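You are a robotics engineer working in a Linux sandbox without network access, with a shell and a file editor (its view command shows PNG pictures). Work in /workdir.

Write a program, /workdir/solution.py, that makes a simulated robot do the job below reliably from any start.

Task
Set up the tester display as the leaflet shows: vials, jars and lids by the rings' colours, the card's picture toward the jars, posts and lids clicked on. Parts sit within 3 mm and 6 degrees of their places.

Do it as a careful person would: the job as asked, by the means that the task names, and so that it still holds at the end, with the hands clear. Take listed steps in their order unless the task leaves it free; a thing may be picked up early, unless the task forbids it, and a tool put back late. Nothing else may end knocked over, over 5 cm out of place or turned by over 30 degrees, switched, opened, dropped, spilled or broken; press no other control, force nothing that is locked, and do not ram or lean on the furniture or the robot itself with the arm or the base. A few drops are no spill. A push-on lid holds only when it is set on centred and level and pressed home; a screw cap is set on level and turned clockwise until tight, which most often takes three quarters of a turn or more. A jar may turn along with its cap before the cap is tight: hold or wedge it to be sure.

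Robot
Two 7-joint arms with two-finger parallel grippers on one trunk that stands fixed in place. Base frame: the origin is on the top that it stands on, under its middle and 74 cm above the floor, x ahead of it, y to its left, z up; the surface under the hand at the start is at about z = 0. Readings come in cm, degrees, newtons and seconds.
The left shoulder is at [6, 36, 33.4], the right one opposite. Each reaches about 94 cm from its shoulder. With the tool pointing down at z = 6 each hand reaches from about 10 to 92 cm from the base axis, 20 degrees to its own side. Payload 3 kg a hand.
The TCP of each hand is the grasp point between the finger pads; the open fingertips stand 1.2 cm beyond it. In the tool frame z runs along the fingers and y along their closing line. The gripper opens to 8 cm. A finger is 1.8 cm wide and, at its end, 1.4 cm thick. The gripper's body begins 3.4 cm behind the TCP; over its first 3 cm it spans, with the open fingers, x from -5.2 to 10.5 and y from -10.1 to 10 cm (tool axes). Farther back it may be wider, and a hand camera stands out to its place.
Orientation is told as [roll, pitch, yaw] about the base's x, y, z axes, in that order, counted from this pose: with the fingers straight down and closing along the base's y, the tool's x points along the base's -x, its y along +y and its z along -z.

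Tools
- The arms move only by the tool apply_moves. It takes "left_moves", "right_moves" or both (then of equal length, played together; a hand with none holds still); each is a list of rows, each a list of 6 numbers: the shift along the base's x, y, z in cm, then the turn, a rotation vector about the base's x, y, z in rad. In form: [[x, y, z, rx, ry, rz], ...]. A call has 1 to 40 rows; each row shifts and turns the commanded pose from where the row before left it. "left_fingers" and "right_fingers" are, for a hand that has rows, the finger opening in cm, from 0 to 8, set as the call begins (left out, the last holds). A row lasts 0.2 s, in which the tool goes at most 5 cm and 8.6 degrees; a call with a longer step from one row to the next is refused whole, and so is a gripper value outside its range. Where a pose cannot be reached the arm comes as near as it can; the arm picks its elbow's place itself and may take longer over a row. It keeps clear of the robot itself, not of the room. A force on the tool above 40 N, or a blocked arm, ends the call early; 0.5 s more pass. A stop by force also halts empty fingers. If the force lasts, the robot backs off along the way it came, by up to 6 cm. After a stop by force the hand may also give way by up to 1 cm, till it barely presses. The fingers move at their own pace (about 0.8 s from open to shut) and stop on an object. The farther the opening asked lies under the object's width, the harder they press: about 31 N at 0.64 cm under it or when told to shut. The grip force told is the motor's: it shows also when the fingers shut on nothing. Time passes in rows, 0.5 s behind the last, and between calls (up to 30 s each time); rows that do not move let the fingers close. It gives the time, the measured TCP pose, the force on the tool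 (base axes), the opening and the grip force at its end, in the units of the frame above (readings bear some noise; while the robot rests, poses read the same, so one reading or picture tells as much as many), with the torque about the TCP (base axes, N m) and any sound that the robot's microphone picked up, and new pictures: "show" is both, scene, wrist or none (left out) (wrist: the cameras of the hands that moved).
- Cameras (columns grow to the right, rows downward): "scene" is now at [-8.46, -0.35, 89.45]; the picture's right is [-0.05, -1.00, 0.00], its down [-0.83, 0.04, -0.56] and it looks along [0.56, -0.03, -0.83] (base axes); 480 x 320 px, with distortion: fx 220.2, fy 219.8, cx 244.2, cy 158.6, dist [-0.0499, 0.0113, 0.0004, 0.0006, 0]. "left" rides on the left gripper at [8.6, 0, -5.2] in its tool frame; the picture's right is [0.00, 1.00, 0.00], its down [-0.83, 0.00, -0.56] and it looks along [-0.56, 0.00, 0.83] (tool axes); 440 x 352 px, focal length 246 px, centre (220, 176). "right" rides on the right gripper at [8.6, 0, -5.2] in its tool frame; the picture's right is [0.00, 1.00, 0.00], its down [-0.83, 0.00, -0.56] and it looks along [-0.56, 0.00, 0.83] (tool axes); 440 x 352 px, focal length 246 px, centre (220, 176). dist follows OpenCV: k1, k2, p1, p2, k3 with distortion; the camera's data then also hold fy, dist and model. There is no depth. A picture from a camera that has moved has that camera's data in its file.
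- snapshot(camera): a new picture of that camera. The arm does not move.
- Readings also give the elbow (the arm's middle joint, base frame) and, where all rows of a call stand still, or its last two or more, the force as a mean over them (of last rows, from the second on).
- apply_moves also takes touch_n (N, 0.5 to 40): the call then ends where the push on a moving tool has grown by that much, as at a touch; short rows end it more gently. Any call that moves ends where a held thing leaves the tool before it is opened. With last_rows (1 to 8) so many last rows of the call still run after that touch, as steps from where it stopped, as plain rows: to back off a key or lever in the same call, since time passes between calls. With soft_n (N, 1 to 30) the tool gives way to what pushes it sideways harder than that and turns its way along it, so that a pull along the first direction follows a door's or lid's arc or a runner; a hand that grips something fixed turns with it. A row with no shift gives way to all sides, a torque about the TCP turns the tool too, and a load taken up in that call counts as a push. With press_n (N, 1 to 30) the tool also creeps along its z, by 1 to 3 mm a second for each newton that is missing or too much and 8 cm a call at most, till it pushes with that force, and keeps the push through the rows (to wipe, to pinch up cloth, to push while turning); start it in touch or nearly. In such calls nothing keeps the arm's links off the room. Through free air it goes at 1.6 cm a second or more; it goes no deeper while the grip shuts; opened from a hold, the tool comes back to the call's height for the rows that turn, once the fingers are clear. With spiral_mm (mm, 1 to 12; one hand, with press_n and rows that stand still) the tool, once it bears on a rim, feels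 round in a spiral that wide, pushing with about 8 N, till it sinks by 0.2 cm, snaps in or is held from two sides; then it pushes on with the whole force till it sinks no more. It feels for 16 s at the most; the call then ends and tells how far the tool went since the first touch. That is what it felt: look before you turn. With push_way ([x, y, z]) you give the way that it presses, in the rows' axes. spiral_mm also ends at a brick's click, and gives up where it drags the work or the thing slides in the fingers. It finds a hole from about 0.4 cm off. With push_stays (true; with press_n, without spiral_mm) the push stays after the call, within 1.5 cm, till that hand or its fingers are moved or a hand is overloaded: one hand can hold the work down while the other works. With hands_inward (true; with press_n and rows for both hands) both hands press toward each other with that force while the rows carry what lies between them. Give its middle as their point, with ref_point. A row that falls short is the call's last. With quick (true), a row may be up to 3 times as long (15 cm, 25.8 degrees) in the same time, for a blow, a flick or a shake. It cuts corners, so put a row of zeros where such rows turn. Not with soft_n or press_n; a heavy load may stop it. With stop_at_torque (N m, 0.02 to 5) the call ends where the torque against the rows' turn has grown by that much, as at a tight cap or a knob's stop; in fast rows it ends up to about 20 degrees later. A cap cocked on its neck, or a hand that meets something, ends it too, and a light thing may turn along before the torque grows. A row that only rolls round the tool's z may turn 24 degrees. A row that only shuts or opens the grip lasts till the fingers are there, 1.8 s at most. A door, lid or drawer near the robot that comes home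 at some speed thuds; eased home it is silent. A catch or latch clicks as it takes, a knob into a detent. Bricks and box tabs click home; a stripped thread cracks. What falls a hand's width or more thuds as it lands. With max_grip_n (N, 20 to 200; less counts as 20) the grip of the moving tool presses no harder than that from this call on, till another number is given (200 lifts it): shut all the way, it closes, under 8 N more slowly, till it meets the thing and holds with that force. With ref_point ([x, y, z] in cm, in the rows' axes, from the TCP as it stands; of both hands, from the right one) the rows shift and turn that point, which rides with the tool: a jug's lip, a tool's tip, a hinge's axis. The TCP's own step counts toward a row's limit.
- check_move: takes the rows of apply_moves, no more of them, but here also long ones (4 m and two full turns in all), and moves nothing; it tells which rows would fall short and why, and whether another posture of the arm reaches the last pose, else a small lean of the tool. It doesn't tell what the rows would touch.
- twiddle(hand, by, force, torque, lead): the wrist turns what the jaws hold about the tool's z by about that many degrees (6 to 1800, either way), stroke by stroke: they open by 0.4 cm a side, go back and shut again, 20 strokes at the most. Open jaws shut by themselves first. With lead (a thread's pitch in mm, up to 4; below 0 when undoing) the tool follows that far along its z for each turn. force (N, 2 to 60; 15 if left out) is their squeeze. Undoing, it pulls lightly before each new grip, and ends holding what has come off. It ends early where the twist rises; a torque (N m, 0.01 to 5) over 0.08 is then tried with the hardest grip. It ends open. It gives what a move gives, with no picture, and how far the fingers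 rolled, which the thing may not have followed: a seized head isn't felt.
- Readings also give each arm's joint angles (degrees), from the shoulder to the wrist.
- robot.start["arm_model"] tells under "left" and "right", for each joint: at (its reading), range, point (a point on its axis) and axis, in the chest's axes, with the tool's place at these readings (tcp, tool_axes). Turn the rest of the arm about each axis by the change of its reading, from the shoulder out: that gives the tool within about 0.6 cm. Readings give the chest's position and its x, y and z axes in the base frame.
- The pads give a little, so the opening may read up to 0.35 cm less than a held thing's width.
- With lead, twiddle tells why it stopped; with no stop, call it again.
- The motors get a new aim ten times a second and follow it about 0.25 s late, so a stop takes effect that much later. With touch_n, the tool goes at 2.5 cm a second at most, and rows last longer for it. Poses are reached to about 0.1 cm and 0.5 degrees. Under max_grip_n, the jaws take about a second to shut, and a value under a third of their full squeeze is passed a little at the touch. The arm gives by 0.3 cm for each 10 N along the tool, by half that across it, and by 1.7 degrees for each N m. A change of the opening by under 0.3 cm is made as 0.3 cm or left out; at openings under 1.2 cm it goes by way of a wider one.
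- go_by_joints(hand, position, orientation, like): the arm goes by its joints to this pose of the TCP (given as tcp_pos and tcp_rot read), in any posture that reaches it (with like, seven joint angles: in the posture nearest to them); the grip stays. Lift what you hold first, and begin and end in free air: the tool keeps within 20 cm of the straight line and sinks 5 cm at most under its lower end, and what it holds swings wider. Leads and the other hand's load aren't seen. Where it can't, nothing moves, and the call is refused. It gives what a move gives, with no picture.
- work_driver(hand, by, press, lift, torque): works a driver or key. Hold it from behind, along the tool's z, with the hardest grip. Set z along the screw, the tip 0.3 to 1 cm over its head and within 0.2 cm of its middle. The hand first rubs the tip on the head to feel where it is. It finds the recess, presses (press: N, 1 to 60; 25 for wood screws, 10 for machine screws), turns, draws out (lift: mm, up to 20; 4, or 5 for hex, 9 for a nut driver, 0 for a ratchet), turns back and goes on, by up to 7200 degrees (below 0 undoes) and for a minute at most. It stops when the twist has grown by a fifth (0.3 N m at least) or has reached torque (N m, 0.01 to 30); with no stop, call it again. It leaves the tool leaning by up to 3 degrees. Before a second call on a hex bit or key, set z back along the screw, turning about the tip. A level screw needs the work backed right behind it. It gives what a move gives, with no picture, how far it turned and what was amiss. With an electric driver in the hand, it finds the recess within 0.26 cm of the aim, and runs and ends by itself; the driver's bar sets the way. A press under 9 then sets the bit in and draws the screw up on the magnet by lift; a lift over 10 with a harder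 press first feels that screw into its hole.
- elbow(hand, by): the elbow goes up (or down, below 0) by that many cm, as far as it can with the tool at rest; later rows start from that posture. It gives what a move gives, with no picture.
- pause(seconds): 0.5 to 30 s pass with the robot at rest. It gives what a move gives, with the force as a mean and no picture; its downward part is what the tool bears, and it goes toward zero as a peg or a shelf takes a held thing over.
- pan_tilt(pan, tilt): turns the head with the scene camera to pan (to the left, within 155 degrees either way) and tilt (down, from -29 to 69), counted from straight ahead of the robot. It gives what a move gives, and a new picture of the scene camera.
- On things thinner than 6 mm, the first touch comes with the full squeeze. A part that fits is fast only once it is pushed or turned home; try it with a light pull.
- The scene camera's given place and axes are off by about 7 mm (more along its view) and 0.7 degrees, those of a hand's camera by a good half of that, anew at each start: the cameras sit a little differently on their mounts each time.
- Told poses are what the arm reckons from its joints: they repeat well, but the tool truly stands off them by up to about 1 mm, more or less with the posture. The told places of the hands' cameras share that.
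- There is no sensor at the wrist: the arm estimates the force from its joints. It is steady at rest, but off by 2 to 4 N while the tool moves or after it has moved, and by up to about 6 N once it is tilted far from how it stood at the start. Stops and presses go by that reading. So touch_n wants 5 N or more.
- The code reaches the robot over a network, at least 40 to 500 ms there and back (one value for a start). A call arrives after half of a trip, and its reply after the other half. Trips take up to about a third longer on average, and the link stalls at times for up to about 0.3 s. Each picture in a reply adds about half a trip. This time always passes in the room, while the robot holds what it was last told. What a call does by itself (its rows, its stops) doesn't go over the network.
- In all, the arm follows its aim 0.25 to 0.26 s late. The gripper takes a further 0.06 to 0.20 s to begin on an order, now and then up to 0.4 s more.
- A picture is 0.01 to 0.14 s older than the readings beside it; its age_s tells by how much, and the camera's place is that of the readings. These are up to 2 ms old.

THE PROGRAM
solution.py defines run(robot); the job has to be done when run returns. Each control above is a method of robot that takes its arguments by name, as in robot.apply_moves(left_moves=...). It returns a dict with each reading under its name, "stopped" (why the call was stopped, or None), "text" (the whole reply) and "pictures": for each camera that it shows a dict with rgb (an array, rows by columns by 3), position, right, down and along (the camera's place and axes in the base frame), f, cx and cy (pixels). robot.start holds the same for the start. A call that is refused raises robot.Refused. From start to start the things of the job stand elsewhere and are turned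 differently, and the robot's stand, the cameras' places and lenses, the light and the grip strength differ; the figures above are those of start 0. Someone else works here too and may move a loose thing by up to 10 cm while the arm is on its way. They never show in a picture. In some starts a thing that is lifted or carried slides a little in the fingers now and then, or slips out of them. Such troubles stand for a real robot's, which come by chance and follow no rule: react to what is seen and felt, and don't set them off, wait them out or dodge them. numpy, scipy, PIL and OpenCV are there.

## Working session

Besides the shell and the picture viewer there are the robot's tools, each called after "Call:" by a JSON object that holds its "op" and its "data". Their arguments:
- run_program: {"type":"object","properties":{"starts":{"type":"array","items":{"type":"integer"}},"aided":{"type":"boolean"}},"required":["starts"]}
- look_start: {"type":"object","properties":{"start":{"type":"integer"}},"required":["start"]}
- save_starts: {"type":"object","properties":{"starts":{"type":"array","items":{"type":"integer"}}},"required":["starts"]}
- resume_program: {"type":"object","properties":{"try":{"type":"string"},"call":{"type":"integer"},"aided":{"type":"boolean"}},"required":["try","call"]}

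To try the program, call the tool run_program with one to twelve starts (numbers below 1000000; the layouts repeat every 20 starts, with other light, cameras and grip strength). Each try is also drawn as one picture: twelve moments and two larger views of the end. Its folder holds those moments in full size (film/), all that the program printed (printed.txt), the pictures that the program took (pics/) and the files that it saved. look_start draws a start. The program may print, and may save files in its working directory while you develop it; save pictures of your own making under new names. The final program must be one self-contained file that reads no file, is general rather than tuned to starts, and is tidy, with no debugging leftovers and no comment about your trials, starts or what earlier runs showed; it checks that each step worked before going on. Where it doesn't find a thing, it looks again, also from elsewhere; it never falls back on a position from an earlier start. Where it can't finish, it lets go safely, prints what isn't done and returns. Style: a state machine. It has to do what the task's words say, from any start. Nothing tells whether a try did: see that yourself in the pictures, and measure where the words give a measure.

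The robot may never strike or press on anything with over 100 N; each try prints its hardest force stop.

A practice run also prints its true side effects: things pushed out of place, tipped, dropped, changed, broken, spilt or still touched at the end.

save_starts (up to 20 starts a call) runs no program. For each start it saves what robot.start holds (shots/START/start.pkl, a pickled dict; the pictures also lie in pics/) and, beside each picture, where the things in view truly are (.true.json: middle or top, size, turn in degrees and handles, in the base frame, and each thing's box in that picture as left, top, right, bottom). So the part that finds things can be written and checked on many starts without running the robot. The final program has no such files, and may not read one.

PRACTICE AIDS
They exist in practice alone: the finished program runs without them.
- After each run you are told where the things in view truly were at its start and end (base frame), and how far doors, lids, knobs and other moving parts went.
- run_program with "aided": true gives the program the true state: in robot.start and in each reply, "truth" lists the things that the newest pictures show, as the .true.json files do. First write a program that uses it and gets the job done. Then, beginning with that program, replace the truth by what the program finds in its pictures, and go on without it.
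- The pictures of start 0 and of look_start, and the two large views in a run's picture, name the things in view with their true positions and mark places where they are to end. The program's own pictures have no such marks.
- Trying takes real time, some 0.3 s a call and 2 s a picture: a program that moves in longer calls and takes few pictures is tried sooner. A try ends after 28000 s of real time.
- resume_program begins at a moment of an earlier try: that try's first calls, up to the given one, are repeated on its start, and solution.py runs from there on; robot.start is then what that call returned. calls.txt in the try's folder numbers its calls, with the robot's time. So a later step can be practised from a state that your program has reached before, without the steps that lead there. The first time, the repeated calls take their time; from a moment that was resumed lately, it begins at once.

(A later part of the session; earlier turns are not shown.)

```bash
cd /workdir/dev && cat p7_job.py
```

```text
# -------------------------------------------------------------------------------------- job

MOST_TRIES = 10                     # troubles with one part before it is given up
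HOVERS = (2.5, 0.9)                 # a held part is measured this far above its seat's rim


class Job:
    """The state machine: each state is a method that returns the next one."""

    def __init__(self, robot):
        self.robot = robot
        self.arms = [Arm(robot, name) for name in ("left", "right")]
        self.arms[1].other, self.arms[0].other = self.arms
        self.arm = self.world = self.part = self.plan = None
        self.goal = None            # the tool's pose with the part in its seat
        self.stopover = None        # where the part is set down first, if it cannot go straight to its seat
        self.origin = None          # the poses of the tool and the part when that was taken
        self.setbacks = self.fumbles = 0        # troubles in all, and since the part was taken
        self.ready = self.inspected = False

    def run(self):
        state = self.survey_table
        while state:
            try:
                state = state()
            except (Trouble, self.robot.Refused) as trouble:
                print(f"{state.__name__} ({self.part or 'table'}): {trouble}")
                self.setbacks += 1
                state = self.recover if self.setbacks < 60 else self.finish if state != self.finish else None

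    # Helpers

    def use(self, arm):
        for other in self.arms:
            if other is not arm:
                other.park()
        self.arm = arm

    def scene_view(self):
        self.use(None)
        picture = self.robot.snapshot(camera="scene")["pictures"]["scene"]
        rgb = np.asarray(picture["rgb"])
        return View(picture, white_balance(rgb[len(rgb) // 3:, rgb.shape[1] // 4:-rgb.shape[1] // 4]))

    def go_to_look(self, point, distance, lean, headings, arms=None):
        """Brings a hand's camera to where it sees a point; tells whether any can get there."""
        choice = plan_look(self.world, arms or self.arms, point, distance, lean, headings)
        if choice:
            self.use(choice[0])
            self.arm.fly(choice[1])
            self.arm.glide(choice[1], fingers=8)
        return bool(choice)

    def go_to_look_down(self, point, wanted):
        """As `go_to_look`, from high up and with a heading near the wanted one."""
        return self.go_to_look(point, 38, -18, [(abs(wrap(heading - wanted)) / 180, heading) for heading in range(-180, 180, 30)])

    def holds_part(self):
        return self.arm.gap > 0.5 * self.plan.grip.width

    def take_hold(self, pose):
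        """Notes that the fingers have shut on the part at a pose. They centre it and square it up between them."""
        arm, planned = self.arm, inverse(self.plan.grip.pose)
        off, swing = twist_between(planned, inverse(arm.pose) @ pose), 0.4 if tilt_of(pose) < 0.1 else 1.5
        arm.held, arm.hold = self.part, nudged(planned, off * [1, 0, 1, 0, 1, 0])
        self.part.believe(arm.pose @ arm.hold, covariance_of((0.1, 0.05, 0.15, 0.3, swing, 0.3), arm.pose[:3, :3]))

    def check_hold(self):
        if not self.holds_part():
            raise Trouble("it has slipped out of the fingers")

    def end_of(self, part):
        return part.seat_pose() if self.stopover is None else self.stopover

    def plan_for(self, part, arms):
        return plan_transfer(self.world, arms, part, part.resting_pose(), self.end_of(part))

    def track_part(self, view):
        """Brings the part's pose up to date, and those of the loose parts around it."""
        self.world.update(view, but=self.part)
        if not self.part.score or not self.world.follow(view, self.part, careful=True):
            self.part.score = 0.0
            raise Trouble("it is not where it was")

    def locate_base(self, view, base):
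        """Measures the plinth afresh in a view, then what stands between it and a seat; tells whether any shows."""
        world = self.world
        if base is world.plinth:
            match = world.match(view, base)
            if match.in_view > 0.15 and match.quality < LIKELY:
                match = world.find(view, base, base.middle, 12.0)
            below = False
        else:
            below = self.locate_base(view, base.base)
            match = world.match(view, base, SEATED if below else STANDING)
        seen = match.in_view > 0.15 and match.quality > LIKELY and np.trace(match.covariance[:2, :2]) < 0.4 ** 2
        if seen:
            world.carry_along(base, match.pose)
        return seen or below

    def locate_held(self, view):
        """Measures how the part sits in the fingers, in which it may have slid or swung."""
        arm, part = self.arm, self.part
        if part.kind == "card":
            return
        shape, others = SHADED_POST if part.kind == "post" else part.shape, self.world.bodies(part)
        doubt = covariance_of((0.3, 0.1, 0.4, 0.6, 4, 0.6), arm.pose[:3, :3])
        match = fit(view, shape, part.pose, doubt, others)
        if match.quality < 0.75:
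            starts = [shifted(arm.pose @ pose_of((x, 0, 0), turn("y", swing)) @ inverse(self.plan.grip.pose), -drop * UP)
                      for x in (0, -0.4, 0.4) for drop in (0, 0.4, 0.9, 1.5, 2.1, 2.7) for swing in (0, -10, 10)]
            matches = [fit(view, shape, pose, doubt, others, (8, 5, 3, 2, 1.5)) for pose in starts]
            moved = max(matches, key=lambda match: match.score)
            match = moved if moved.quality > max(0.68, match.quality + 0.2) else match
        if match.quality > SURE:
            match.pose = shape.nearest_alike(match.pose, part.pose)
            part.observe(match)
            arm.hold = inverse(arm.pose) @ part.pose

    def has_gone_in(self):
        sink = SINKS[self.part.kind]
        return self.part.pose[2, 3] - self.part.seat_pose()[2, 3] < max(0.6 * sink, sink - 0.45)

    def cross_over(self, goal):
        """Takes the hand and its load up and over to above a pose."""
        arm = self.arm
        height = plan_route(arm, goal, self.world.bodies(arm.held))
        for pose in (raised(arm.aim, max(height, arm.aim[2, 3])), raised(goal, height)):
            if arm.miss(pose) > 0.3:
                arm.glide(pose, step=3.0)
                self.check_hold()

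    def let_go(self):
        """Opens the fingers and draws them off the part."""
        arm, part = self.arm, self.arm.held
        arm.set_fingers(plan_opening(arm, self.plan.grip.width, self.world.bodies(part)))
        arm.held = None
        arm.rise(apply(part.pose, part.shape.skin)[:, 2].max() + 7.0, step=2.0)

    def set_down(self, tool, rest):
        """Sets the held part down on the table or a board, where it comes to the pose `rest`."""
        self.part.tries += 1
        above = shifted(tool, (MOST_SLIDE + 1) * UP)
        self.cross_over(above)
        self.arm.lower(above)
        if not self.arm.touch_down(shifted(tool, -1.0 * UP)):
            raise Trouble("there is nothing under it to stand on")
        self.let_go()
        self.part.believe(rest, LOOSE)
        return self.choose_part

    def look_at_seat(self, view, part):
        """Measures a part that should be in its seat; None if the view does not show it there."""
        match = self.world.match(view, part, covariance_of((0.3, 0.3, 0.2, 2, 2, 3)))
        if part.kind == "card" and shows_picture(view, match.pose) is False:
            match = fit(view, part.shape, match.pose @ upright(0, 0, 0, 180), SEATED, self.world.bodies(part))
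        return match if match.quality > LIKELY and match.in_view > 0.35 else None

    # Getting ready

    def survey_table(self):
        """Finds the plinth and what is in the way, with the head's camera."""
        plinth, leaflet = plinth_shape(COLOURS).core, leaflet_shape()
        for pan, tilt in ((None, None), (0, 56), (20, 52), (-20, 52), (0, 66)):
            if pan is not None:
                self.robot.pan_tilt(pan=pan, tilt=tilt)
            scene = self.scene_view()
            found, stand = best_match(scene, plinth, (45, 0), 45), best_match(scene, leaflet, (25, 0), 45)
            if min(found.score, stand.score) > 0.72:
                break
        if found.score < SURE:
            raise Trouble("the plinth is not in sight")
        fixtures = [(SHOULDER, upright(*arm.shoulder[:2], 0)) for arm in self.arms] + [(NECK, np.eye(4))]
        fixtures += clutter_in(scene, found.pose[:2, 3])
        if stand.score > SURE:
            fixtures.append((leaflet, stand.pose))
        self.world = World(fixtures)
        self.world.plinth.pose, self.world.plinth.score = found.pose, found.score
        return self.calibrate_cameras

    def calibrate_cameras(self):
        """Each hand looks at the plinth from several sides: that gives its camera's true place and the rings' colours."""
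        world, plinth = self.world, self.world.plinth
        for arm in self.arms:
            pictures = []
            for heading, distance, lean in ((0, 34, -12), (110, 26, 0), (-125, 28, -25), (-40, 20, 8)):
                headings = [(abs(off) / 40, heading + off + 30 * self.setbacks) for off in range(-60, 61, 20)]
                if self.go_to_look(plinth.middle, distance, lean, headings, [arm]):
                    pictures.append((arm.picture(), arm.pose))
            if len(pictures) < 3:
                continue
            arm.gains = white_balance(np.hstack([picture["rgb"] for picture, _ in pictures]))
            views = [arm.view(picture) for picture, _ in pictures]
            for view, (_, pose) in zip(views, pictures):
                view.blockers = [(fingers_shape(8), pose)]
            matches = [best_match(view, plinth.shape.core, plinth.middle, 12.0) for view in views]
            seen = [(view, plinth.shape.core.nearest_alike(match.pose, plinth.pose))
                    for view, match in zip(views, matches) if match.score > SURE]
            if len(seen) < 2:
                raise Trouble(f"the {arm.name} camera does not see the plinth")
            poses = [pose for _, pose in seen]
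            if not world.parts:
                flip, colours = read_rings(seen)
                poses = [pose @ upright(0, 0, 0, flip) for pose in poses]
                plinth.shape = plinth_shape(colours)
                world.list_parts(colours)
            arm.mount, plinth.pose = calibrate(views, plinth.shape, poses)
        if not world.parts:
            raise Trouble("no hand gets a look at the plinth")
        self.ready = True
        return self.find_parts

    def find_parts(self):
        """Looks for the missing parts: where they were last seen, then all over the work area."""
        world = self.world

        def spots():
            yield from [part.middle * [1, 1, 0] for part in world.parts if not part.score and part.pose is not None]
            yield from world.places_to_search(self.scene_view())

        for count, spot in enumerate(spots()):
            if self.go_to_look_down(spot, 50 * (count + self.setbacks)):
                view = self.arm.view()
                world.update(view)
                world.scan(view, spot, 27.0)
            enough = CERTAIN if count < 4 and not self.part else SURE
            if all(part.placed or part.score > enough for part in world.parts if part.tries < MOST_TRIES):
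                break
        for part in world.parts:
            part.tries += 0 if part.score else MOST_TRIES // 2
        world.footing += [part.middle[:2] for part in world.parts if part.score > CERTAIN]
        return self.choose_part

    # One part

    def choose_part(self):
        """The next part in the leaflet's order; of equals one that has fallen, else the easiest."""
        self.stopover, due = None, [part for part in self.world.parts if not part.placed]
        if not due:
            return self.inspect_display
        due = [part for part in due if part.kind == due[0].kind and part.tries < MOST_TRIES]
        if not due:
            return self.finish
        for part in due:
            self.part = part
            if not part.score:
                return self.find_parts
            if part.is_seated(part.pose) and (part.clicked or part.kind not in CLICKS):
                return self.verify
        plans = [(self.plan_for(part, self.arms), part) for part in due]
        costs = [plan.cost - 100 * (part.dropped or tilt_of(part.pose) > 45) if plan else 100 + part.tries
                 for plan, part in plans]
        self.part = due[int(np.argmin(costs))]
        fallen_post = self.part.kind == "post" and tilt_of(self.part.pose) > 45
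        return self.size_up if self.part.kind in ("riser", "card") or fallen_post else self.approach

    def size_up(self):
        """Looks at a long part from its side, which shows both its ends, the card's picture and the post's slot."""
        part, world = self.part, self.world
        length = part.pose[:3, 2 if tilt_of(part.pose) > 45 else 0]
        bearing = np.degrees(np.arctan2(length[1], length[0]))
        headings = [(abs(off) / 30 + 0.3 * (side == (90 if part.tries % 2 else -90)), bearing + side + off)
                    for side in (90, -90) for off in range(-45, 46, 15)]
        if not self.go_to_look(part.middle, 27, {"riser": -15, "card": 0, "post": 8}[part.kind], headings):
            raise Trouble("no hand gets a look at it")
        view = self.arm.view()
        world.update(view, but=part)
        if not world.discover(view, part, part.middle, 12.0):
            part.score = 0.0
            raise Trouble("it is not where it was")
        if part.kind == "card":
            facing = shows_picture(view, part.pose)
            if facing is None:
                raise Trouble("its faces are not in view")
            part.pose = part.pose @ upright(0, 0, 0, 0 if facing else 180)
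        return self.approach

    def find_stopover(self):
        """Looks for a bare spot for a part that cannot go straight to its seat, or for a loose one in its way."""
        part, world = self.part, self.world
        middle = (part.middle + 10 * unit(world.plinth.middle - part.middle)) * [1, 1, 0]
        if not self.go_to_look_down(middle, 70 * self.setbacks):
            raise Trouble("no hand gets a look at it")
        view = self.arm.view()
        self.track_part(view)
        if self.plan_for(part, self.arms):
            return self.approach
        beside = [other for other in world.parts if other.score and other.colour and not other.placed and other is not part
                  and np.linalg.norm(other.middle - part.middle) < part.shape.radius + 4.5]
        for thing in [part, *sorted(beside, key=lambda other: np.linalg.norm(other.middle - part.middle))]:
            spots = bare_spots(view, world.footing, middle, 24.0, np.hypot(*np.sort(thing.shape.half)[1:]))
            spots = [spot for spot in spots if thing is part or np.linalg.norm(spot - part.middle) > 12]
            self.stopover = plan_detour(world, self.arms, thing, spots)
            if self.stopover is not None:
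                self.part = thing
                return self.approach
        raise Trouble("no grip is free and in reach")

    def approach(self):
        """Comes down over the part in two stages, looking at each, and follows it if it is being moved."""
        part, world = self.part, self.world
        for stage, above in enumerate((10.0, 2.2, 2.2, 2.2, 2.2)):
            plan = self.plan_for(part, [self.arm] if stage else self.arms)
            if plan is None:
                if not stage and self.stopover is None and part.kind != "card":
                    return self.find_stopover
                raise Trouble("no grip is free and in reach")
            self.use(plan.arm)
            self.plan, arm, expected = plan, plan.arm, part.pose
            pose = raised(plan.pick, apply(part.pose, part.shape.skin)[:, 2].max() + above)
            if not stage:
                backed = shifted(pose, -8 * pose[:3, 2] * [1, 1, 0])        # a camera that leans far looks over the part
                leans_far = (pose @ CAMERA_IN_TOOL)[2, 2] > -0.55
                if leans_far and np.isfinite(stance_cost(arm, backed, hand_shapes(8), world.bodies())):
                    pose = backed
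                arm.fly(pose)
                arm.glide(pose, fingers=8)
            else:
                level = raised(pose, arm.pose[2, 3])
                if arm.miss(level) > 2.0:
                    height = plan_route(arm, level, world.bodies())
                    arm.rise(height)
                    arm.glide(raised(pose, height))
                arm.glide(pose, step=1.5, fingers=plan.opening)
            self.track_part(arm.view())
            shift = part.shape.separation(expected, part.pose)
            if shift > 2.5 and part.kind in ("riser", "card"):
                raise Trouble("it has been moved")
            if stage and shift < 0.4:
                return self.grasp
        raise Trouble("it does not stay in place")

    def grasp(self):
        """Goes down round the part, shuts the fingers, lifts it a little and checks that it is held."""
        arm, part, grip = self.arm, self.part, self.plan.grip
        rest = part.shape.nearest_alike(part.resting_pose(), self.plan.pick @ inverse(grip.pose))
        pick = rest @ grip.pose
        if arm.miss(raised(pick, arm.pose[2, 3])) > 0.25:
            arm.glide(raised(pick, arm.aim[2, 3]))
        if arm.touch_down(pick, newtons=9, step=0.5) and arm.pose[2, 3] > pick[2, 3] + 0.6:
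            raise Trouble("the fingers met something on the way down")
        arm.set_fingers(0)
        if not self.holds_part() or abs(arm.gap - grip.width) > 0.45:
            raise Trouble(f"the fingers shut to {arm.gap:.2f} cm, which is not its width")
        if part.kind == "card" and not part.dropped:
            self.world.fixtures.append((holder_shape(), rest))
        self.take_hold(rest)
        self.origin, self.fumbles, part.clicked = (arm.pose, part.pose), 0, False
        arm.glide(shifted(arm.aim, 3.0 * UP), step=1.0)
        self.check_hold()
        return self.carry

    def hand_over(self):
        """Holds out an overturned jar or lid, and has the other hand take it by its top."""
        giver, taker, part, taking = self.arm, self.arm.other, self.part, TAKINGS[self.part.kind]
        tools = plan_hand_over(giver, giver.hold, taking)[1]
        place = plan_place(self.world, taker, part, self.end_of(part), inverse(taking.pose), taking.width)[1]
        if tools is None or place is None:
            return self.put_back
        grip = inverse(tools[0] @ giver.hold) @ tools[1]
        giver.fly(tools[0])
        self.check_hold()
        self.locate_held(giver.view())
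        taker.fly(backed_off(part.pose @ grip, 12))
        taker.glide(backed_off(part.pose @ grip, 4), fingers=taking.width + 2 * WIDE_PLAY)
        if not taker.touch_down(part.pose @ grip, newtons=9, step=0.5):
            taker.set_fingers(0)
        taken = abs(taker.gap - taking.width) < 0.45
        if taken:
            giver.held, self.arm, self.plan.grip = None, taker, taking
            self.take_hold(part.shape.nearest_alike(part.pose, taker.pose @ inverse(taking.pose)))
            self.origin = place, place @ taker.hold
        self.arm.other.set_fingers(8)
        self.arm.other.glide(backed_off(self.arm.other.pose, 12), step=2.0)
        self.arm.other.park()
        self.check_hold()
        if not taken:
            raise Trouble("the other hand does not get hold of it")
        taker.fly(place)
        self.check_hold()
        return self.carry

    def carry(self):
        """Takes the part to above its seat, or sets it down at its stopover."""
        arm, part, end = self.arm, self.part, self.end_of(self.part)
        if needs_hand_over(part, end, arm.hold):
            return self.hand_over
        place = plan_place(self.world, arm, part, end, arm.hold, self.plan.grip.width)[1]
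        if place is None:
            return self.put_back
        if self.stopover is not None:
            return self.set_down(place, end)
        self.cross_over(shifted(place, (SINKS[part.kind] + HOVERS[0]) * UP))
        return self.align

    def align(self):
        """Comes down over the seat in stages; at each, one picture measures both the held part and its seat."""
        arm, part, located, tried = self.arm, self.part, False, []
        for _ in range(7):
            view = arm.view()
            self.locate_held(view)
            located |= self.locate_base(view, part.base)
            if not located:
                tried.append(arm.pose)
                peek = plan_peek(self.world, arm, view, tried)
                if peek is None:
                    break
                self.cross_over(peek)
                arm.lower(peek)
                continue
            self.goal = part.seat_pose() @ inverse(arm.hold)
            high, low = (shifted(self.goal, (SINKS[part.kind] + above) * UP) for above in HOVERS)
            if arm.miss(low) < 0.5:
                return self.insert
            hover = high if arm.pose[2, 3] > high[2, 3] + 4.0 else low
            if arm.miss(raised(hover, arm.pose[2, 3])) > 1.0:
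                if np.isinf(stance_cost(arm, self.goal, hand_shapes(arm.gap), self.world.bodies(part))):
                    return self.carry
                self.cross_over(hover)
            arm.lower(hover)
            self.check_hold()
        raise Trouble("it cannot be brought over its seat" if located else "the display is not seen where it stood")

    def insert(self):
        """Lowers the part until it touches, feels for the seat if it is on the rim, and checks the depth."""
        arm, is_card = self.arm, self.part.kind == "card"
        arm.heard_click = False
        for aside in (0, 0.2, -0.2, 0.4, -0.4) if is_card else (0,):        # a spiral would wedge the card
            goal = shifted(self.goal, aside * self.goal[:3, 1])
            near = shifted(goal, (SINKS[self.part.kind] + 0.45) * UP)
            arm.glide(near)
            lag = 0.7 * (near - arm.pose)[:3, 3] * [1, 1, 0]        # the joints stop a little short of their aim
            arm.glide(shifted(near, lag - 0.15 * UP))
            arm.touch_down(shifted(goal, lag - 0.3 * UP))
            self.check_hold()
            if self.has_gone_in():
                break
        if not self.has_gone_in() and not is_card:
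            arm.press(10, 0.2, spiral_mm=3)
            arm.press(2, 0.6)
            self.check_hold()
        if not self.has_gone_in():
            raise Trouble("it stands on the rim of its seat")
        return self.press if self.part.kind in CLICKS else self.release

    def press(self):
        """Presses a post or lid home, harder each time, until it clicks."""
        arm = self.arm
        for newtons in (11, 17, 22, 27, 30):
            if not arm.heard_click:
                arm.press(newtons, 1.2)
        arm.press(2, 0.8)
        self.part.clicked = arm.heard_click
        if not self.part.clicked:
            raise Trouble("it does not click")
        return self.release

    def release(self):
        self.let_go()
        return self.verify

    def verify(self):
        """Checks in a picture that the part sits where it should, if need be from the display's front."""
        part, front = self.part, yaw_of(self.world.plinth.pose) + 90
        part.placed, part.pose, seen = True, part.seat_pose(), None
        at_hand = part.kind != "card" and self.arm and np.linalg.norm(self.arm.pose[:3, 3] - part.middle) < 15
        for side in (None, 0, 40, -40)[not at_hand:]:
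            if side is not None:
                headings = [(abs(off) / 30, front + side + off) for off in range(-45, 46, 15)]
                if not self.go_to_look(part.middle, 25, -10, headings):
                    continue
            view = self.arm.view()
            match = self.locate_base(view, part.base) and self.look_at_seat(view, part)
            if match and part.kind == "card":
                along = apply(inverse(part.seat_pose()), match.pose[:3, 3])[0]
                if abs(along) > min(0.3, 0.16 + 0.04 * part.tries) and part.is_seated(match.pose @ upright(-along, 0, 0)):
                    part.placed, part.pose = False, part.seat_pose() @ upright(along, 0, 0)
                    return self.centre_card
            if match and part.is_seated(match.pose):
                part.pose, part.dropped = part.base.pose @ part.seat, False
                print(f"{part}: set")
                return self.choose_part
            seen = match or seen
        part.placed, part.dropped, part.score = False, True, 0.0
        if seen:
            part.observe(seen)
        raise Trouble("it does not sit in its place")

    def centre_card(self):
        """Nothing stops the card sideways: takes it by its top edge and slides it along the slots to the middle."""
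        arm, part = self.arm, self.part
        plan = self.plan_for(part, [arm])
        if plan is None:
            raise Trouble("no grip is free and in reach")
        above = shifted(plan.pick, 4 * UP)
        arm.fly(above)
        arm.glide(above, fingers=plan.opening)
        arm.lower(plan.pick)
        arm.set_fingers(0)
        goal = (arm.pose + plan.place - plan.pick)[:3, 3]
        for _ in range(2):
            arm.glide(shifted(arm.aim, goal - arm.pose[:3, 3]))
        arm.set_fingers(plan.opening)
        arm.rise(above[2, 3], step=2.0)
        part.pose, part.tries = part.seat_pose(), part.tries + 1
        return self.choose_part

    # When something goes wrong, and the end

    def recover(self):
        """Clears the hand and begins the step anew, unless the part is still held."""
        if not self.ready:
            return self.survey_table if self.setbacks < 4 else self.finish
        arm, part = self.arm, self.part
        if part:
            part.tries += 1
            part.shunned += (arm.pose,) if arm else ()
        if arm and arm.held:
            arm.play(STILL)
            if self.holds_part():
                self.fumbles += 1
                return self.draw_back
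            arm.held, part.dropped, part.score, part.shunned = None, True, 0.0, ()
        if arm and not arm.parked:
            arm.set_fingers(arm.gap + CLOSE_PLAY)
            arm.rise(FLYING_HEIGHT, step=2.0)
        return self.choose_part

    def draw_back(self):
        """Lifts the held part clear and looks again; after a second trouble it is set down, to be taken anew."""
        arm = self.arm
        if self.fumbles > 5:
            arm.touch_down(raised(arm.pose, 0.0))
            self.let_go()
            return self.choose_part
        arm.rise(PARTS_HEIGHT, step=1.0)
        view = arm.view()
        self.locate_held(view)
        self.locate_base(view, self.part.base)
        return self.carry if self.fumbles < 2 and self.stopover is None else self.put_back

    def put_back(self):
        """Sets the held part down where it was taken from."""
        return self.set_down(*self.origin)

    def inspect_display(self):
        """Looks the display over from the front; a part on top that no view bears out is verified anew."""
        world, self.part = self.world, None
        if self.inspected:
            return self.finish
        self.inspected, bases = True, [part.base for part in world.parts if part.placed]
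        doubtful = [part for part in world.parts if part.placed and part not in bases and part.kind != "post"]
        for side in (20, -20):
            headings = [(abs(off) / 30, yaw_of(world.plinth.pose) + 90 + side + off) for off in range(-45, 46, 15)]
            if doubtful and self.go_to_look(apply(world.plinth.pose, (0, 0, 6)), 30, 0, headings):
                view = self.arm.view()
                if self.locate_base(view, world.plinth):
                    matches = [self.look_at_seat(view, part) for part in doubtful]
                    doubtful = [part for part, match in zip(doubtful, matches) if not (match and part.is_seated(match.pose))]
        for part in doubtful:
            part.placed = False
        return self.choose_part

    def finish(self):
        if self.arm and self.arm.held:
            self.put_back()
        self.use(None)
        undone = [str(part) for part in self.world.parts if not part.placed] if self.ready else ["everything"]
        print(f"Not done: {', '.join(undone)}" if undone else "The display is set up.")


def run(robot):
    Job(robot).run()
```

```bash
cd /workdir/dev && cat lib.py tail.py ed.py build.sh && cat p2_parts.py
```

```text
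import warnings, glob, json, pickle, time, os
import numpy as np, cv2
_src=''.join(open(f).read() for f in sorted(glob.glob('/workdir/dev/p[0-9]_*.py')))
if not os.path.exists('/workdir/tmp/sol.py') or open('/workdir/tmp/sol.py').read()!=_src:
    open(f'/workdir/tmp/sol{os.getpid()}','w').write(_src); os.replace(f'/workdir/tmp/sol{os.getpid()}','/workdir/tmp/sol.py')
import sys; sys.path.insert(0,'/workdir/tmp'); sys.path.insert(0,'/workdir/dev')
from sol import *
from mont import mont
np.set_printoptions(precision=2,suppress=True,linewidth=200)
def load(png):
    p=json.load(open(png[:-4]+'.json')); p['rgb']=cv2.imread(png)[:,:,::-1].copy(); return p
def draw(view,items,sc=2,crop=None,text=None):
    im=cv2.resize((np.sqrt(view.linear)*255).astype(np.uint8)[:,:,::-1],None,fx=sc,fy=sc,interpolation=cv2.INTER_CUBIC); U=[]
    for s,pose in items:
        px=np.linalg.norm(apply(pose,s.middle)-view.eye)/view.focal
        o=outline_of(s,pose,view.eye,max(1.5,7/sc)*px,0.02)
        uv=(view.project(apply(pose,o.points))+.5)*sc-.5; U.append(uv)
        for u in np.clip(uv,-9999,9999): cv2.circle(im,tuple(int(round(a)) for a in u),1 if sc>1.5 else 0,(0,255,0),-1)
    if crop:
        U=np.vstack(U); m=(U.min(0)+U.max(0))/2
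        im=cv2.getRectSubPix(im,crop,(float(np.clip(m[0],0,im.shape[1]-1)),float(np.clip(m[1],0,im.shape[0]-1))))
    if text: cv2.putText(im,text,(4,16),0,0.5,(0,0,255),1)
    return im
def truth(s):
    return json.load(open(f'/workdir/shots/{s%20}/pics/000_scene.true.json'))['things']
def draw_fit(view,shape,pose,sc=4,crop=(600,400),blockers=(),text=None):
    im=cv2.resize((np.sqrt(view.linear)*255).astype(np.uint8)[:,:,::-1],None,fx=sc,fy=sc,interpolation=cv2.INTER_CUBIC)
    pixel=max(np.linalg.norm(apply(pose,shape.middle)-view.eye),8.0)/view.focal
    o=visible_outline(view,shape,pose,view.may_hide(shape,pose,blockers))[0]
    uv=(view.project(apply(pose,shape.skin))+.5)*sc-.5
    if len(o.points):
        off,w,n=find_edges(view,o,pose,1.5)
        uv=(view.project(apply(pose,o.points))+.5)*sc-.5
        g=np.minimum(2*w,1)*ramp(np.abs(off),1.3,0.6)
        for u,k,st in zip(np.clip(uv,-9999,9999),g,np.linalg.norm(o.step,axis=1)): cv2.circle(im,tuple(int(round(a)) for a in u),2 if st>.7 and sc>2.5 else 1,(0,int(255*k),int(255*(1-k))),-1)
    if crop:
        m=(uv.min(0)+uv.max(0))/2
        im=cv2.getRectSubPix(im,crop,(float(np.clip(m[0],0,im.shape[1]-1)),float(np.clip(m[1],0,im.shape[0]-1))))
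    if text: cv2.putText(im,text,(4,16),0,0.5,(0,0,255),1)
    return im

class Run:
    def __init__(s,name):
        s.dir=glob.glob(f'/workdir/runs/{name}*')[0] if not name.startswith('/') else name
        s.rec=pickle.load(open(s.dir+'/rec.pkl','rb'))
        s.pics=[f for f in sorted(glob.glob(s.dir+'/pics/*.png'),key=lambda f:int(f.split('/')[-1].split('_')[0])) if not f.split('/')[-1].startswith('000_')]
        s.first=min(r['n'] for r in s.rec) if s.rec else 1
        s.off=0
    def view(s,r):
        v=View(load(s.pics[r['n']-1-s.off]),r['gains'],r['mount'])
        if r['tool'] is not None: v.blockers=[(fingers_shape(r['gap']),r['tool'])]
        return v
    def get(s,n,thing=None,kind=None): return [r for r in s.rec if r['n']==n and (thing is None or r['thing']==thing) and (kind is None or r['kind']==kind)]
    def show(s,n,thing,sc=4,crop=(560,460),kind=None,i=-1):
        r=s.get(n,thing,kind)[i]
        return draw_fit(s.view(r),shape_of(thing),r['pose'],sc,crop,others(r),f"{n} {thing} q{r['q']:.2f}")
_sh={}
def shape_of(name):
    if name not in _sh:
        w=name.split()
        _sh[name]=plinth_shape(COLOURS) if name=='plinth' else globals()[w[-1]+'_shape'](*w[:-1])
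    return _sh[name]
def others(r): return [(shape_of(n),p) for n,p in r['others']]
def ps(p): return f'({p[0,3]:.2f},{p[1,3]:.2f},{p[2,3]:.2f}) y{yaw_of(p):.1f} t{tilt_of(p):.1f}'
def plinth_of(R):
    r=[r for r in R.rec if r['thing']=='plinth'][0]
    return plinth_shape(read_rings([(R.view(r),r['pose'])])[1])
def overlay(view,items,sc,centre,size,text=''):
    """items: (shape,pose,blockers)"""
    im=cv2.resize((np.sqrt(view.linear)*255).astype(np.uint8)[:,:,::-1],None,fx=sc,fy=sc,interpolation=cv2.INTER_CUBIC)
    for shape,pose,B in items:
        o=visible_outline(view,shape,pose,view.may_hide(shape,pose,B))[0]
        if not len(o.points): continue
        off,w,n=find_edges(view,o,pose,1.5)
        uv=(view.project(apply(pose,o.points))+.5)*sc-.5
        g=np.minimum(2*w,1)*ramp(np.abs(off),1.3,0.6)
        for u,k in zip(np.clip(uv,-9999,9999),g): cv2.circle(im,tuple(int(round(a)) for a in u),1,(0,int(255*k),int(255*(1-k))),-1)
    im=cv2.getRectSubPix(im,size,(float(centre[0]*sc),float(centre[1]*sc)))
    cv2.putText(im,text,(4,16),0,0.5,(0,0,255),1); return im

def state_of(path):
    import sol
    class U(pickle.Unpickler):
        def persistent_load(self,k): return {} if k=='dict' else getattr(sol,k)
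    job,name,call,pic=U(open(glob.glob('/workdir/runs/'+path)[0] if not path.startswith('/') else path,'rb')).load()
    return job


# ---- development instrumentation (not part of the final program)
import pickle as _pickle, time as _time, os as _os, traceback as _tb, sys as _sys
np.set_printoptions(precision=2, suppress=True, linewidth=220)
_LOG = open('log.txt', 'w'); _T0 = _time.time(); _REC = []; _PIC = [0]; _CALL = [0]; _SIMT = [0.0]
def _log(*a):
    print(f'[{_CALL[0]:3d} {_SIMT[0]:5.0f}s r{_time.time()-_T0:4.0f}]', *a, file=_LOG, flush=True)
def _ps(p):
    return f'({p[0,3]:.2f},{p[1,3]:.2f},{p[2,3]:.2f}) y{yaw_of(p):.1f} t{tilt_of(p):.1f}'
class _Proxy:
    def __init__(s, r): s._r = r; s.start = r.start; s.Refused = r.Refused
    def __getattr__(s, name):
        f = getattr(s._r, name)
        def call(**k):
            rep = f(**k); _CALL[0] += 1
            if rep.get('t') is not None: _SIMT[0] = rep['t']
            h = k.get('hand') or ('left' if 'left_moves' in k else 'right' if 'right_moves' in k else None)
            if h:
                o = {a: b for a, b in k.items() if 'moves' not in a and a not in ('hand', 'position', 'orientation', 'like')}
                n = len(k.get(h + '_moves', []))
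                _log('   ', name[:5], h[0], n, o or '', rep[h+'_tcp_pos'], rep[h+'_tcp_rot'], 'F', rep[h+'_wrist_force'], 'g', rep[h+'_finger_gap'], 'J', [round(a) for a in rep[h+'_joint angles']], 'ez', rep[h+'_elbow'][2],
                     'STOP ' + str(rep['stopped']) if rep['stopped'] else '', 'HEARD ' + str(rep['heard']) if rep.get('heard') else '')
                if 'out of reach' in rep['text'] or 'spiral_mm' in k: _log('      TEXT', rep['text'][-400:].replace('\n', ' | '))
            for c, p in (rep.get('pictures') or {}).items():
                _PIC[0] += 1; p['n'] = _PIC[0]; _log('    pic', _PIC[0], c)
            return rep
        return call
_view_init = View.__init__
def _vi(self, picture, gains, mount=None):
    _view_init(self, picture, gains, mount); self.n = picture.get('n'); self.gains = gains; self.mount = mount
View.__init__ = _vi
def _wrap(cls, name, after):
    f = getattr(cls, name)
    def g(self, *a, **k):
        r = f(self, *a, **k); after(self, r, *a, **k); return r
    g.__name__ = name; setattr(cls, name, g)
_JOB = [None]
def _rec(kind, view, thing, m):
    j = _JOB[0]
    _REC.append(dict(kind=kind, n=view.n, cam=j.arm.name if j.arm else None, gains=view.gains, mount=view.mount, thing=str(thing), pose=m.pose, q=m.quality, v=m.in_view, tool=j.arm.pose if j.arm else None, gap=j.arm.gap if j.arm else None, state=j.state_name,
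                     target=thing is j.part, others=[(str(t), t.pose) for t in (j.world.plinth, *j.world.parts) if t.score and t is not thing]))
def _am(self, m, view, thing, *a, **k):
    _rec('match', view, thing, m)
    if thing is _JOB[0].part or thing.placed or thing is self.plinth or (m.in_view >= .4 and m.quality < .55):
        _log('  match', view.n, thing, f'q{m.quality:.2f} v{m.in_view:.2f}', _ps(m.pose), 'd', twist_between(thing.pose, m.pose)[:3])
_wrap(World, 'match', _am)
def _af(self, m, view, thing, *a, **k):
    _rec('find', view, thing, m); _log('  find', view.n, thing, f'q{m.quality:.2f} v{m.in_view:.2f}', _ps(m.pose) if m.score else '')
_wrap(World, 'find', _af)
def _ao(self, r, m):
    j = _JOB[0]
    if j.arm and j.arm.held is self:
        f = np.kron(np.eye(2), j.arm.pose[:3, :3].T); sc = np.array([1, 1, 1, 57.3, 57.3, 57.3]); p0 = j.arm.pose @ j.arm.hold
        _log('  held', self, f'q{m.quality:.2f} v{m.in_view:.2f}', 'meas', f @ twist_between(p0, m.pose) * sc, 'sd', np.sqrt(np.diag(f @ m.covariance @ f.T)) * sc, 'used', f @ twist_between(p0, self.pose) * sc)
        class V: n = _PIC[0]; gains = j.arm.gains; mount = j.arm.mount
        _rec('held', V, self, m)
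_wrap(Thing, 'observe', _ao)
_play = Arm.play
def _pl(self, rows, fingers=None, **o):
    aim = self.aim
    for row in rows: aim = nudged(aim, np.array(row))
    rep = _play(self, rows, fingers, **o)
    if not rep['stopped'] and 'press_n' not in o: _ERR.append((_CALL[0], self.name, _JOB[0].state_name, twist_between(aim, self.pose)))
    return rep
Arm.play = _pl; _ERR = []
_calibrate = calibrate
def calibrate(views, shape, guesses):
    mount, pose = _calibrate(views, shape, guesses)
    ms = [fit(v, shape, v.pose @ inverse(v.told @ mount) @ pose, covariance_of((1, 1, 1, 1.5, 1.5, 3))) for v in views]
    _log('  calib', mount[:3, 3], np.degrees(Rotation.from_matrix(mount[:3, :3]).as_rotvec()), _ps(pose), [round(float(m.quality), 2) for m in ms], views[0].gains)
    for v, m in zip(views, ms): _log('     res', twist_between(m.pose, v.pose @ inverse(v.told @ mount) @ pose) * [1, 1, 1, 57.3, 57.3, 57.3])
    return mount, pose
_plan_transfer = plan_transfer
def plan_transfer(world, arms, thing, *a, **k):
    t = _time.time(); p = _plan_transfer(world, arms, thing, *a, **k)
    _log('  plan', thing, _ps(thing.pose), p and (p.arm.name, tuple(vars(p.grip).values()), round(heading_of(p.pick)), round(heading_of(p.place)), round(p.cost, 2)), f'{_time.time()-t:.1f}s')
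    return p
_plan_detour = plan_detour
def plan_detour(world, arms, thing, spots):
    t = _time.time(); p = _plan_detour(world, arms, thing, spots)
    _log('  detour', thing, len(spots), 'spots', p is not None and _ps(p), f'{_time.time()-t:.1f}s'); return p
_STATES = [n for n in 'survey_table calibrate_cameras find_parts choose_part size_up approach grasp carry align insert press release verify recover put_back inspect_display finish set_aside find_stopover draw_back hand_over centre_card'.split() if hasattr(Job, n)]
class _Stop(BaseException): pass
def _state(name):
    f = getattr(Job, name)
    def g(self):
        self.state_name = name
        extra = f'h{self.part.pose[2,3]-self.part.seat_pose()[2,3]:.2f} off {(self.part.pose[:2,3]-self.part.seat_pose()[:2,3])}' if name in ('press', 'release', 'verify') or (name == 'recover' and self.arm and self.arm.held) else ''
        _log('==', name, self.part, extra)
        if name in ('choose_part', 'recover', 'carry', 'find_parts'):
            r = self.robot; self.robot = None
            for a in self.arms: a.robot = None
            _save(self, name)
            self.robot = r
            for a in self.arms: a.robot = r
        if _STOP(self, name): raise _Stop()
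        try: return f(self)
        except Trouble as e:
            _log('!! TROUBLE', name, self.part, e); raise
    g.__name__ = name; setattr(Job, name, g)
class _P(_pickle.Pickler):
    def persistent_id(self, o):
        if isinstance(o, type) and o.__name__ in globals() and globals()[o.__name__] is o: return o.__name__
        if isinstance(o, dict) and o and isinstance(next(iter(o.values())), Outline): return 'dict'
class _U(_pickle.Unpickler):
    def persistent_load(self, k): return {} if k == 'dict' else globals()[k]
def _save(job, name):
    if name != 'carry':
        with open(f'state_{_CALL[0]:04d}.pkl', 'wb') as f: _P(f).dump((job, name, _CALL[0], _PIC[0]))
for _n in _STATES: _state(_n)
_DROPS = {}; _RNG = np.random.default_rng()
_cross = Job.cross_over
def _ct(self, goal):
    first = self.state_name == 'carry' and self.stopover is None and not getattr(self.part, 'forced', False)
    if first: self.part.forced = True
    if first and self.part.kind in _DROPS and _RNG.random() < _DROPS[self.part.kind][2]:
        arm = self.arm
        height = max(arm.aim[2, 3], plan_route(arm, goal, self.world.bodies(arm.held)))
        path = arm.line(arm.aim, raised(arm.aim, height), 3.0) + arm.line(raised(arm.aim, height), raised(goal, height), 3.0)[1:]
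        rows = [twist_between(*p) for p in zip(path, path[1:])]
        k = min(len(rows) - 1, int(_RNG.integers(*_DROPS[self.part.kind][:2])))
        if k: arm.play(rows[:k])
        arm.play(rows[k:k + 3], fingers=arm.gap + 1.0); arm.set_fingers(0)
        _log('FORCED DROP', self.part, k, len(rows))
        raise Trouble('practice drop')
    if first and _HIGH and self.part.kind == 'vial': goal = raised(goal, 22)
    if first and _FLIP and self.part.kind == 'jar':
        arm, part = self.arm, self.part
        arm.hold = arm.hold @ pose_of((0, 0, 3.08), turn('x', 180)); part.pose = arm.pose @ arm.hold
        self.stopover = self.origin[1]; self.locate_held = lambda v: None
        saved = TAKINGS['jar']; TAKINGS['jar'] = Grip(2.68, 3.74)
        try: nxt = self.hand_over()
        finally: TAKINGS['jar'] = saved; del self.locate_held
        _log('FLIP', nxt.__name__)
        if nxt.__name__ != 'carry':
            arm.hold = arm.hold @ pose_of((0, 0, 3.08), turn('x', 180)); part.pose = arm.pose @ arm.hold; self.stopover = None
            return _cross(self, goal)
        self.carry(); part.dropped, part.score = True, 0.0
        raise Trouble('practice flip')
    return _cross(self, goal)
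_HIGH = _FLIP = False
Job.cross_over = _ct
_STOP = lambda job, name: False
_RESUME = None
def run(robot):
    r = _Proxy(robot)
    try:
        if _RESUME:
            path = _RESUME if isinstance(_RESUME, str) else _RESUME[min(_RESUME, key=lambda t: abs(t - robot.start['t']))]
            job, name, _CALL[0], _ = _U(open(path, 'rb')).load(); job.robot = r
            for a in job.arms: a.robot = r
            job.arms[1].other, job.arms[0].other = job.arms
            for t in job.world.parts:
                mk = globals()[t.kind + '_shape']; t.shape = mk(t.colour) if t.colour else mk()
            job.world.plinth.shape = plinth_shape([p.colour for p in job.world.parts if p.kind == 'jar'])
            job.world.fixtures[:3] = [(s, p) for s, (_, p) in zip((SHOULDER, SHOULDER, NECK), job.world.fixtures)]
            job.survey_table = getattr(job, name)
        else:
            job = Job(r)
        _JOB[0] = job; job.run()
    except _Stop: print('stopped early')
    except Exception: _tb.print_exc(file=_LOG); _tb.print_exc(file=_sys.stdout)
    finally:
        j = _JOB[0]
        if j and j.world:
            for t in (j.world.plinth, *j.world.parts): _log('END', t, t.placed, round(t.score, 2), t.pose is not None and (t.middle, _ps(t.pose)))
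        _pickle.dump(_REC, open('rec.pkl', 'wb')); _pickle.dump(_ERR, open('err.pkl', 'wb')); _LOG.flush()
        print(f'calls {_CALL[0]} pics {_PIC[0]} sim {_SIMT[0]:.0f}s real {_time.time()-_T0:.0f}s')
def sub(p,a,b,n=1):
    p=f'/workdir/dev/{p}' if not p.startswith('/') else p
    import glob; p=glob.glob(p+'*')[0] if not p.endswith('.py') else p
    s=open(p).read(); assert s.count(a)>=1,(p,a); assert n==0 or s.count(a)==1,('many',p,a); open(p,'w').write(s.replace(a,b))
def between(p,a,b,new):
    import glob; p=glob.glob(f'/workdir/dev/{p}*')[0]
    s=open(p).read(); i=s.index(a); j=s.index(b,i+1) if b else len(s); open(p,'w').write(s[:i]+new+s[j:])
#!/bin/bash
# usage: build.sh [final] [extra python line]
cd /workdir
if [ "$1" = final ]; then cat dev/p[0-9]_*.py > solution.py; else cat dev/p[0-9]_*.py dev/tail.py > solution.py; echo "$1" >> solution.py; fi
python3 -m pyflakes solution.py 2>/dev/null | head; python3 -c "import ast;ast.parse(open('solution.py').read())"; wc -l solution.py


# ------------------------------------------------------------------------ the kit and the hand

COLOURS = ("pink", "teal", "orange", "purple")
BOARD_TOP = 0.6                     # the parts stand on the table or on boards this thick
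PLINTH_TOP, RISER_TOP, SLOT_FLOOR, JAR_SHOULDER = 1.4, 2.8, 6.2, 2.4
COLUMNS = (-8.7, -2.9, 2.9, 8.7)    # rings and collars, along the plinth
RING_ROW, RISER_ROW, POST_ROW, POST_SPAN = -5.5, 1.4, 7.1, 7.0


def both_ways(half):
    return -half, half


def plinth_shape(ring_colours):
    solids = [Box("white", both_ways(12.2), both_ways(8.8), (0.4, PLINTH_TOP - 0.02))]
    for x, colour in zip(COLUMNS, ring_colours):
        solids += [Tube(colour, 2.25, z, bore, (x, RING_ROW)) for z, bore in (((PLINTH_TOP, 2.03), 1.99), ((2.03, 2.17), 2.16))]
    for side in (-1, 1):
        solids.append(Tube("steel", 0.37, (PLINTH_TOP, 2.55), at=(side * 5.8, RISER_ROW)))
        for offset in (-0.6, 0.6):
            solids.append(Tube("steel", 0.22, (PLINTH_TOP, 2.33), at=(side * POST_SPAN + offset, POST_ROW)))
    return Shape(solids)


def post_shape(slot="shade", top="grey"):
    """A bar with a slot across its upper end, wider at the mouth."""
    solids = [Box("grey", both_ways(1.3), both_ways(0.9), (0, SLOT_FLOOR - 0.01)),
              Box(slot, both_ways(1.295), both_ways(0.245), (SLOT_FLOOR - 0.02, SLOT_FLOOR))]
    for side in (-1, 1):
        for paint, half, inner, outer, z in (("grey", 1.3, 0.25, 0.9, (SLOT_FLOOR - 0.02, 7.74)),
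                                             ("grey", 1.3, 0.41, 0.9, (7.73, 7.995)),
                                             (slot, 1.295, 0.245, 0.41, (SLOT_FLOOR, 7.75)),
                                             (top, 1.295, 0.413, 0.897, (7.99, 8.0))):
            solids.append(Box(paint, both_ways(half), sorted((side * inner, side * outer)), z))
    return Shape(solids, 180)


SHADED_POST = post_shape("black", "black")      # as it looks under the hand that holds it


def riser_shape():
    collars = [Tube("white", 1.47, (RISER_TOP, 4.0), bore=1.24, at=(x, 0)) for x in COLUMNS]
    return Shape([Box("wood", both_ways(10.8), both_ways(2.2), (0, RISER_TOP)), *collars], 180)


def card_shape():
    """The picture is on the side of -y; the back is plain."""
    return Shape([Box("white", both_ways(10.0), (-0.19, 0.2), (0, 8.4)),
                  Box("print", both_ways(9.99), (-0.2, -0.18), (2.4, 8.39)),
                  Box("pale", both_ways(9.99), (-0.2, -0.18), (0.005, 2.4))])


RIMS = {    # thin white lines on top of a part, as (x, y, weight); a negative weight marks where a line must have ended
    "riser": np.array([(x + 1.35 * np.cos(angle), 1.35 * np.sin(angle), 1) for x in COLUMNS for angle in np.arange(0, 6.2, 0.2)]),
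    "card": np.array([(x, 0, 1 if abs(x) < 10 else -1) for x in spread(13.0, 0.2)])}


def holder_shape():
    return Shape([Box("wood", both_ways(5.0), both_ways(1.0), (0, 1.0))])


def vial_shape(colour):
    return Shape([Tube(colour, 1.1, (0, 1.7)), Tube("white", 1.12, (1.7, 3.58)), Tube(colour, 1.1, (3.58, 4.0)),
                  Tube(colour, 0.95, (4.0, 4.25)), Tube(colour, 0.75, (4.25, 6.28))], 0)


def jar_shape(colour):
    return Shape([Tube(colour, 1.9, (0, JAR_SHOULDER)), Tube(colour, 1.52, (JAR_SHOULDER, 3.08)),
                  Tube("white", 1.38, (3.08, 3.11))], 0)


def lid_shape(colour):
    return Shape([Tube(colour, 1.9, (0, 1.15), bore=1.6), Tube(colour, 1.83, (0.95, 1.29)), Tube("white", 0.91, (1.29, 1.31)),
                  Tube(f"dark {colour}", 1.61, (0.01, 0.95), bore=1.59)], 0)


def leaflet_shape():
    """The leaflet on its stand, facing -y."""
    sheet = Slanted(Box("white", both_ways(20.8), (0, 30.0), (-0.2, 0)), pose_of(axes=turn("x", 60)))
    return Shape([sheet, Box("white", both_ways(20.8), (0, 19.0), (0, 0.2))])


def fingers_shape(opening):
    solids = []
    for side in (-1, 1):
        for paint, half, inner, outer, z in (("black", 0.9, 0.0, 1.4, (-0.8, 1.2)), ("steel", 0.95, 0.3, 2.0, (-1.7, -0.8)),
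                                             ("steel", 1.05, 0.9, 2.7, (-3.7, -1.7))):
            y = sorted((side * (opening / 2 + inner), side * (opening / 2 + outer)))
            solids.append(Box(paint, both_ways(half), y, z))
    return Shape(solids)


HAND_BODY = Shape([
    Box("white", both_ways(2.1), both_ways(10.3), (-7.0, -3.6)),
    Box("white", both_ways(3.1), both_ways(10.3), (-10.5, -7.0)),
    Box("grey", (-5.25, -2.0), both_ways(1.7), (-8.0, -4.2)),
    Box("grey", (7.5, 11.2), both_ways(1.6), (-8.0, -4.2)),
    Box("grey", (2.0, 7.5), both_ways(0.7), (-10.0, -6.4)),
    Tube("white", 9.0, (-15.0, -10.5)),
    Tube("white", 5.5, (-30.0, -15.0))])
SHOULDER = Shape([Tube("white", 9.5, (0, 10.0)), Tube("white", 12.0, (10.0, 43.0))])      # with room to turn
NECK = Shape([Tube("black", 6.5, (0, 28.0)), Tube("black", 5.0, (28.0, 70.0), at=(-5.0, 0))])
CAMERA_IN_TOOL = pose_of((8.6, 0, -5.2), np.array([[0, 1, 0], [-0.828, 0, -0.5608], [-0.5608, 0, 0.828]]).T)
```

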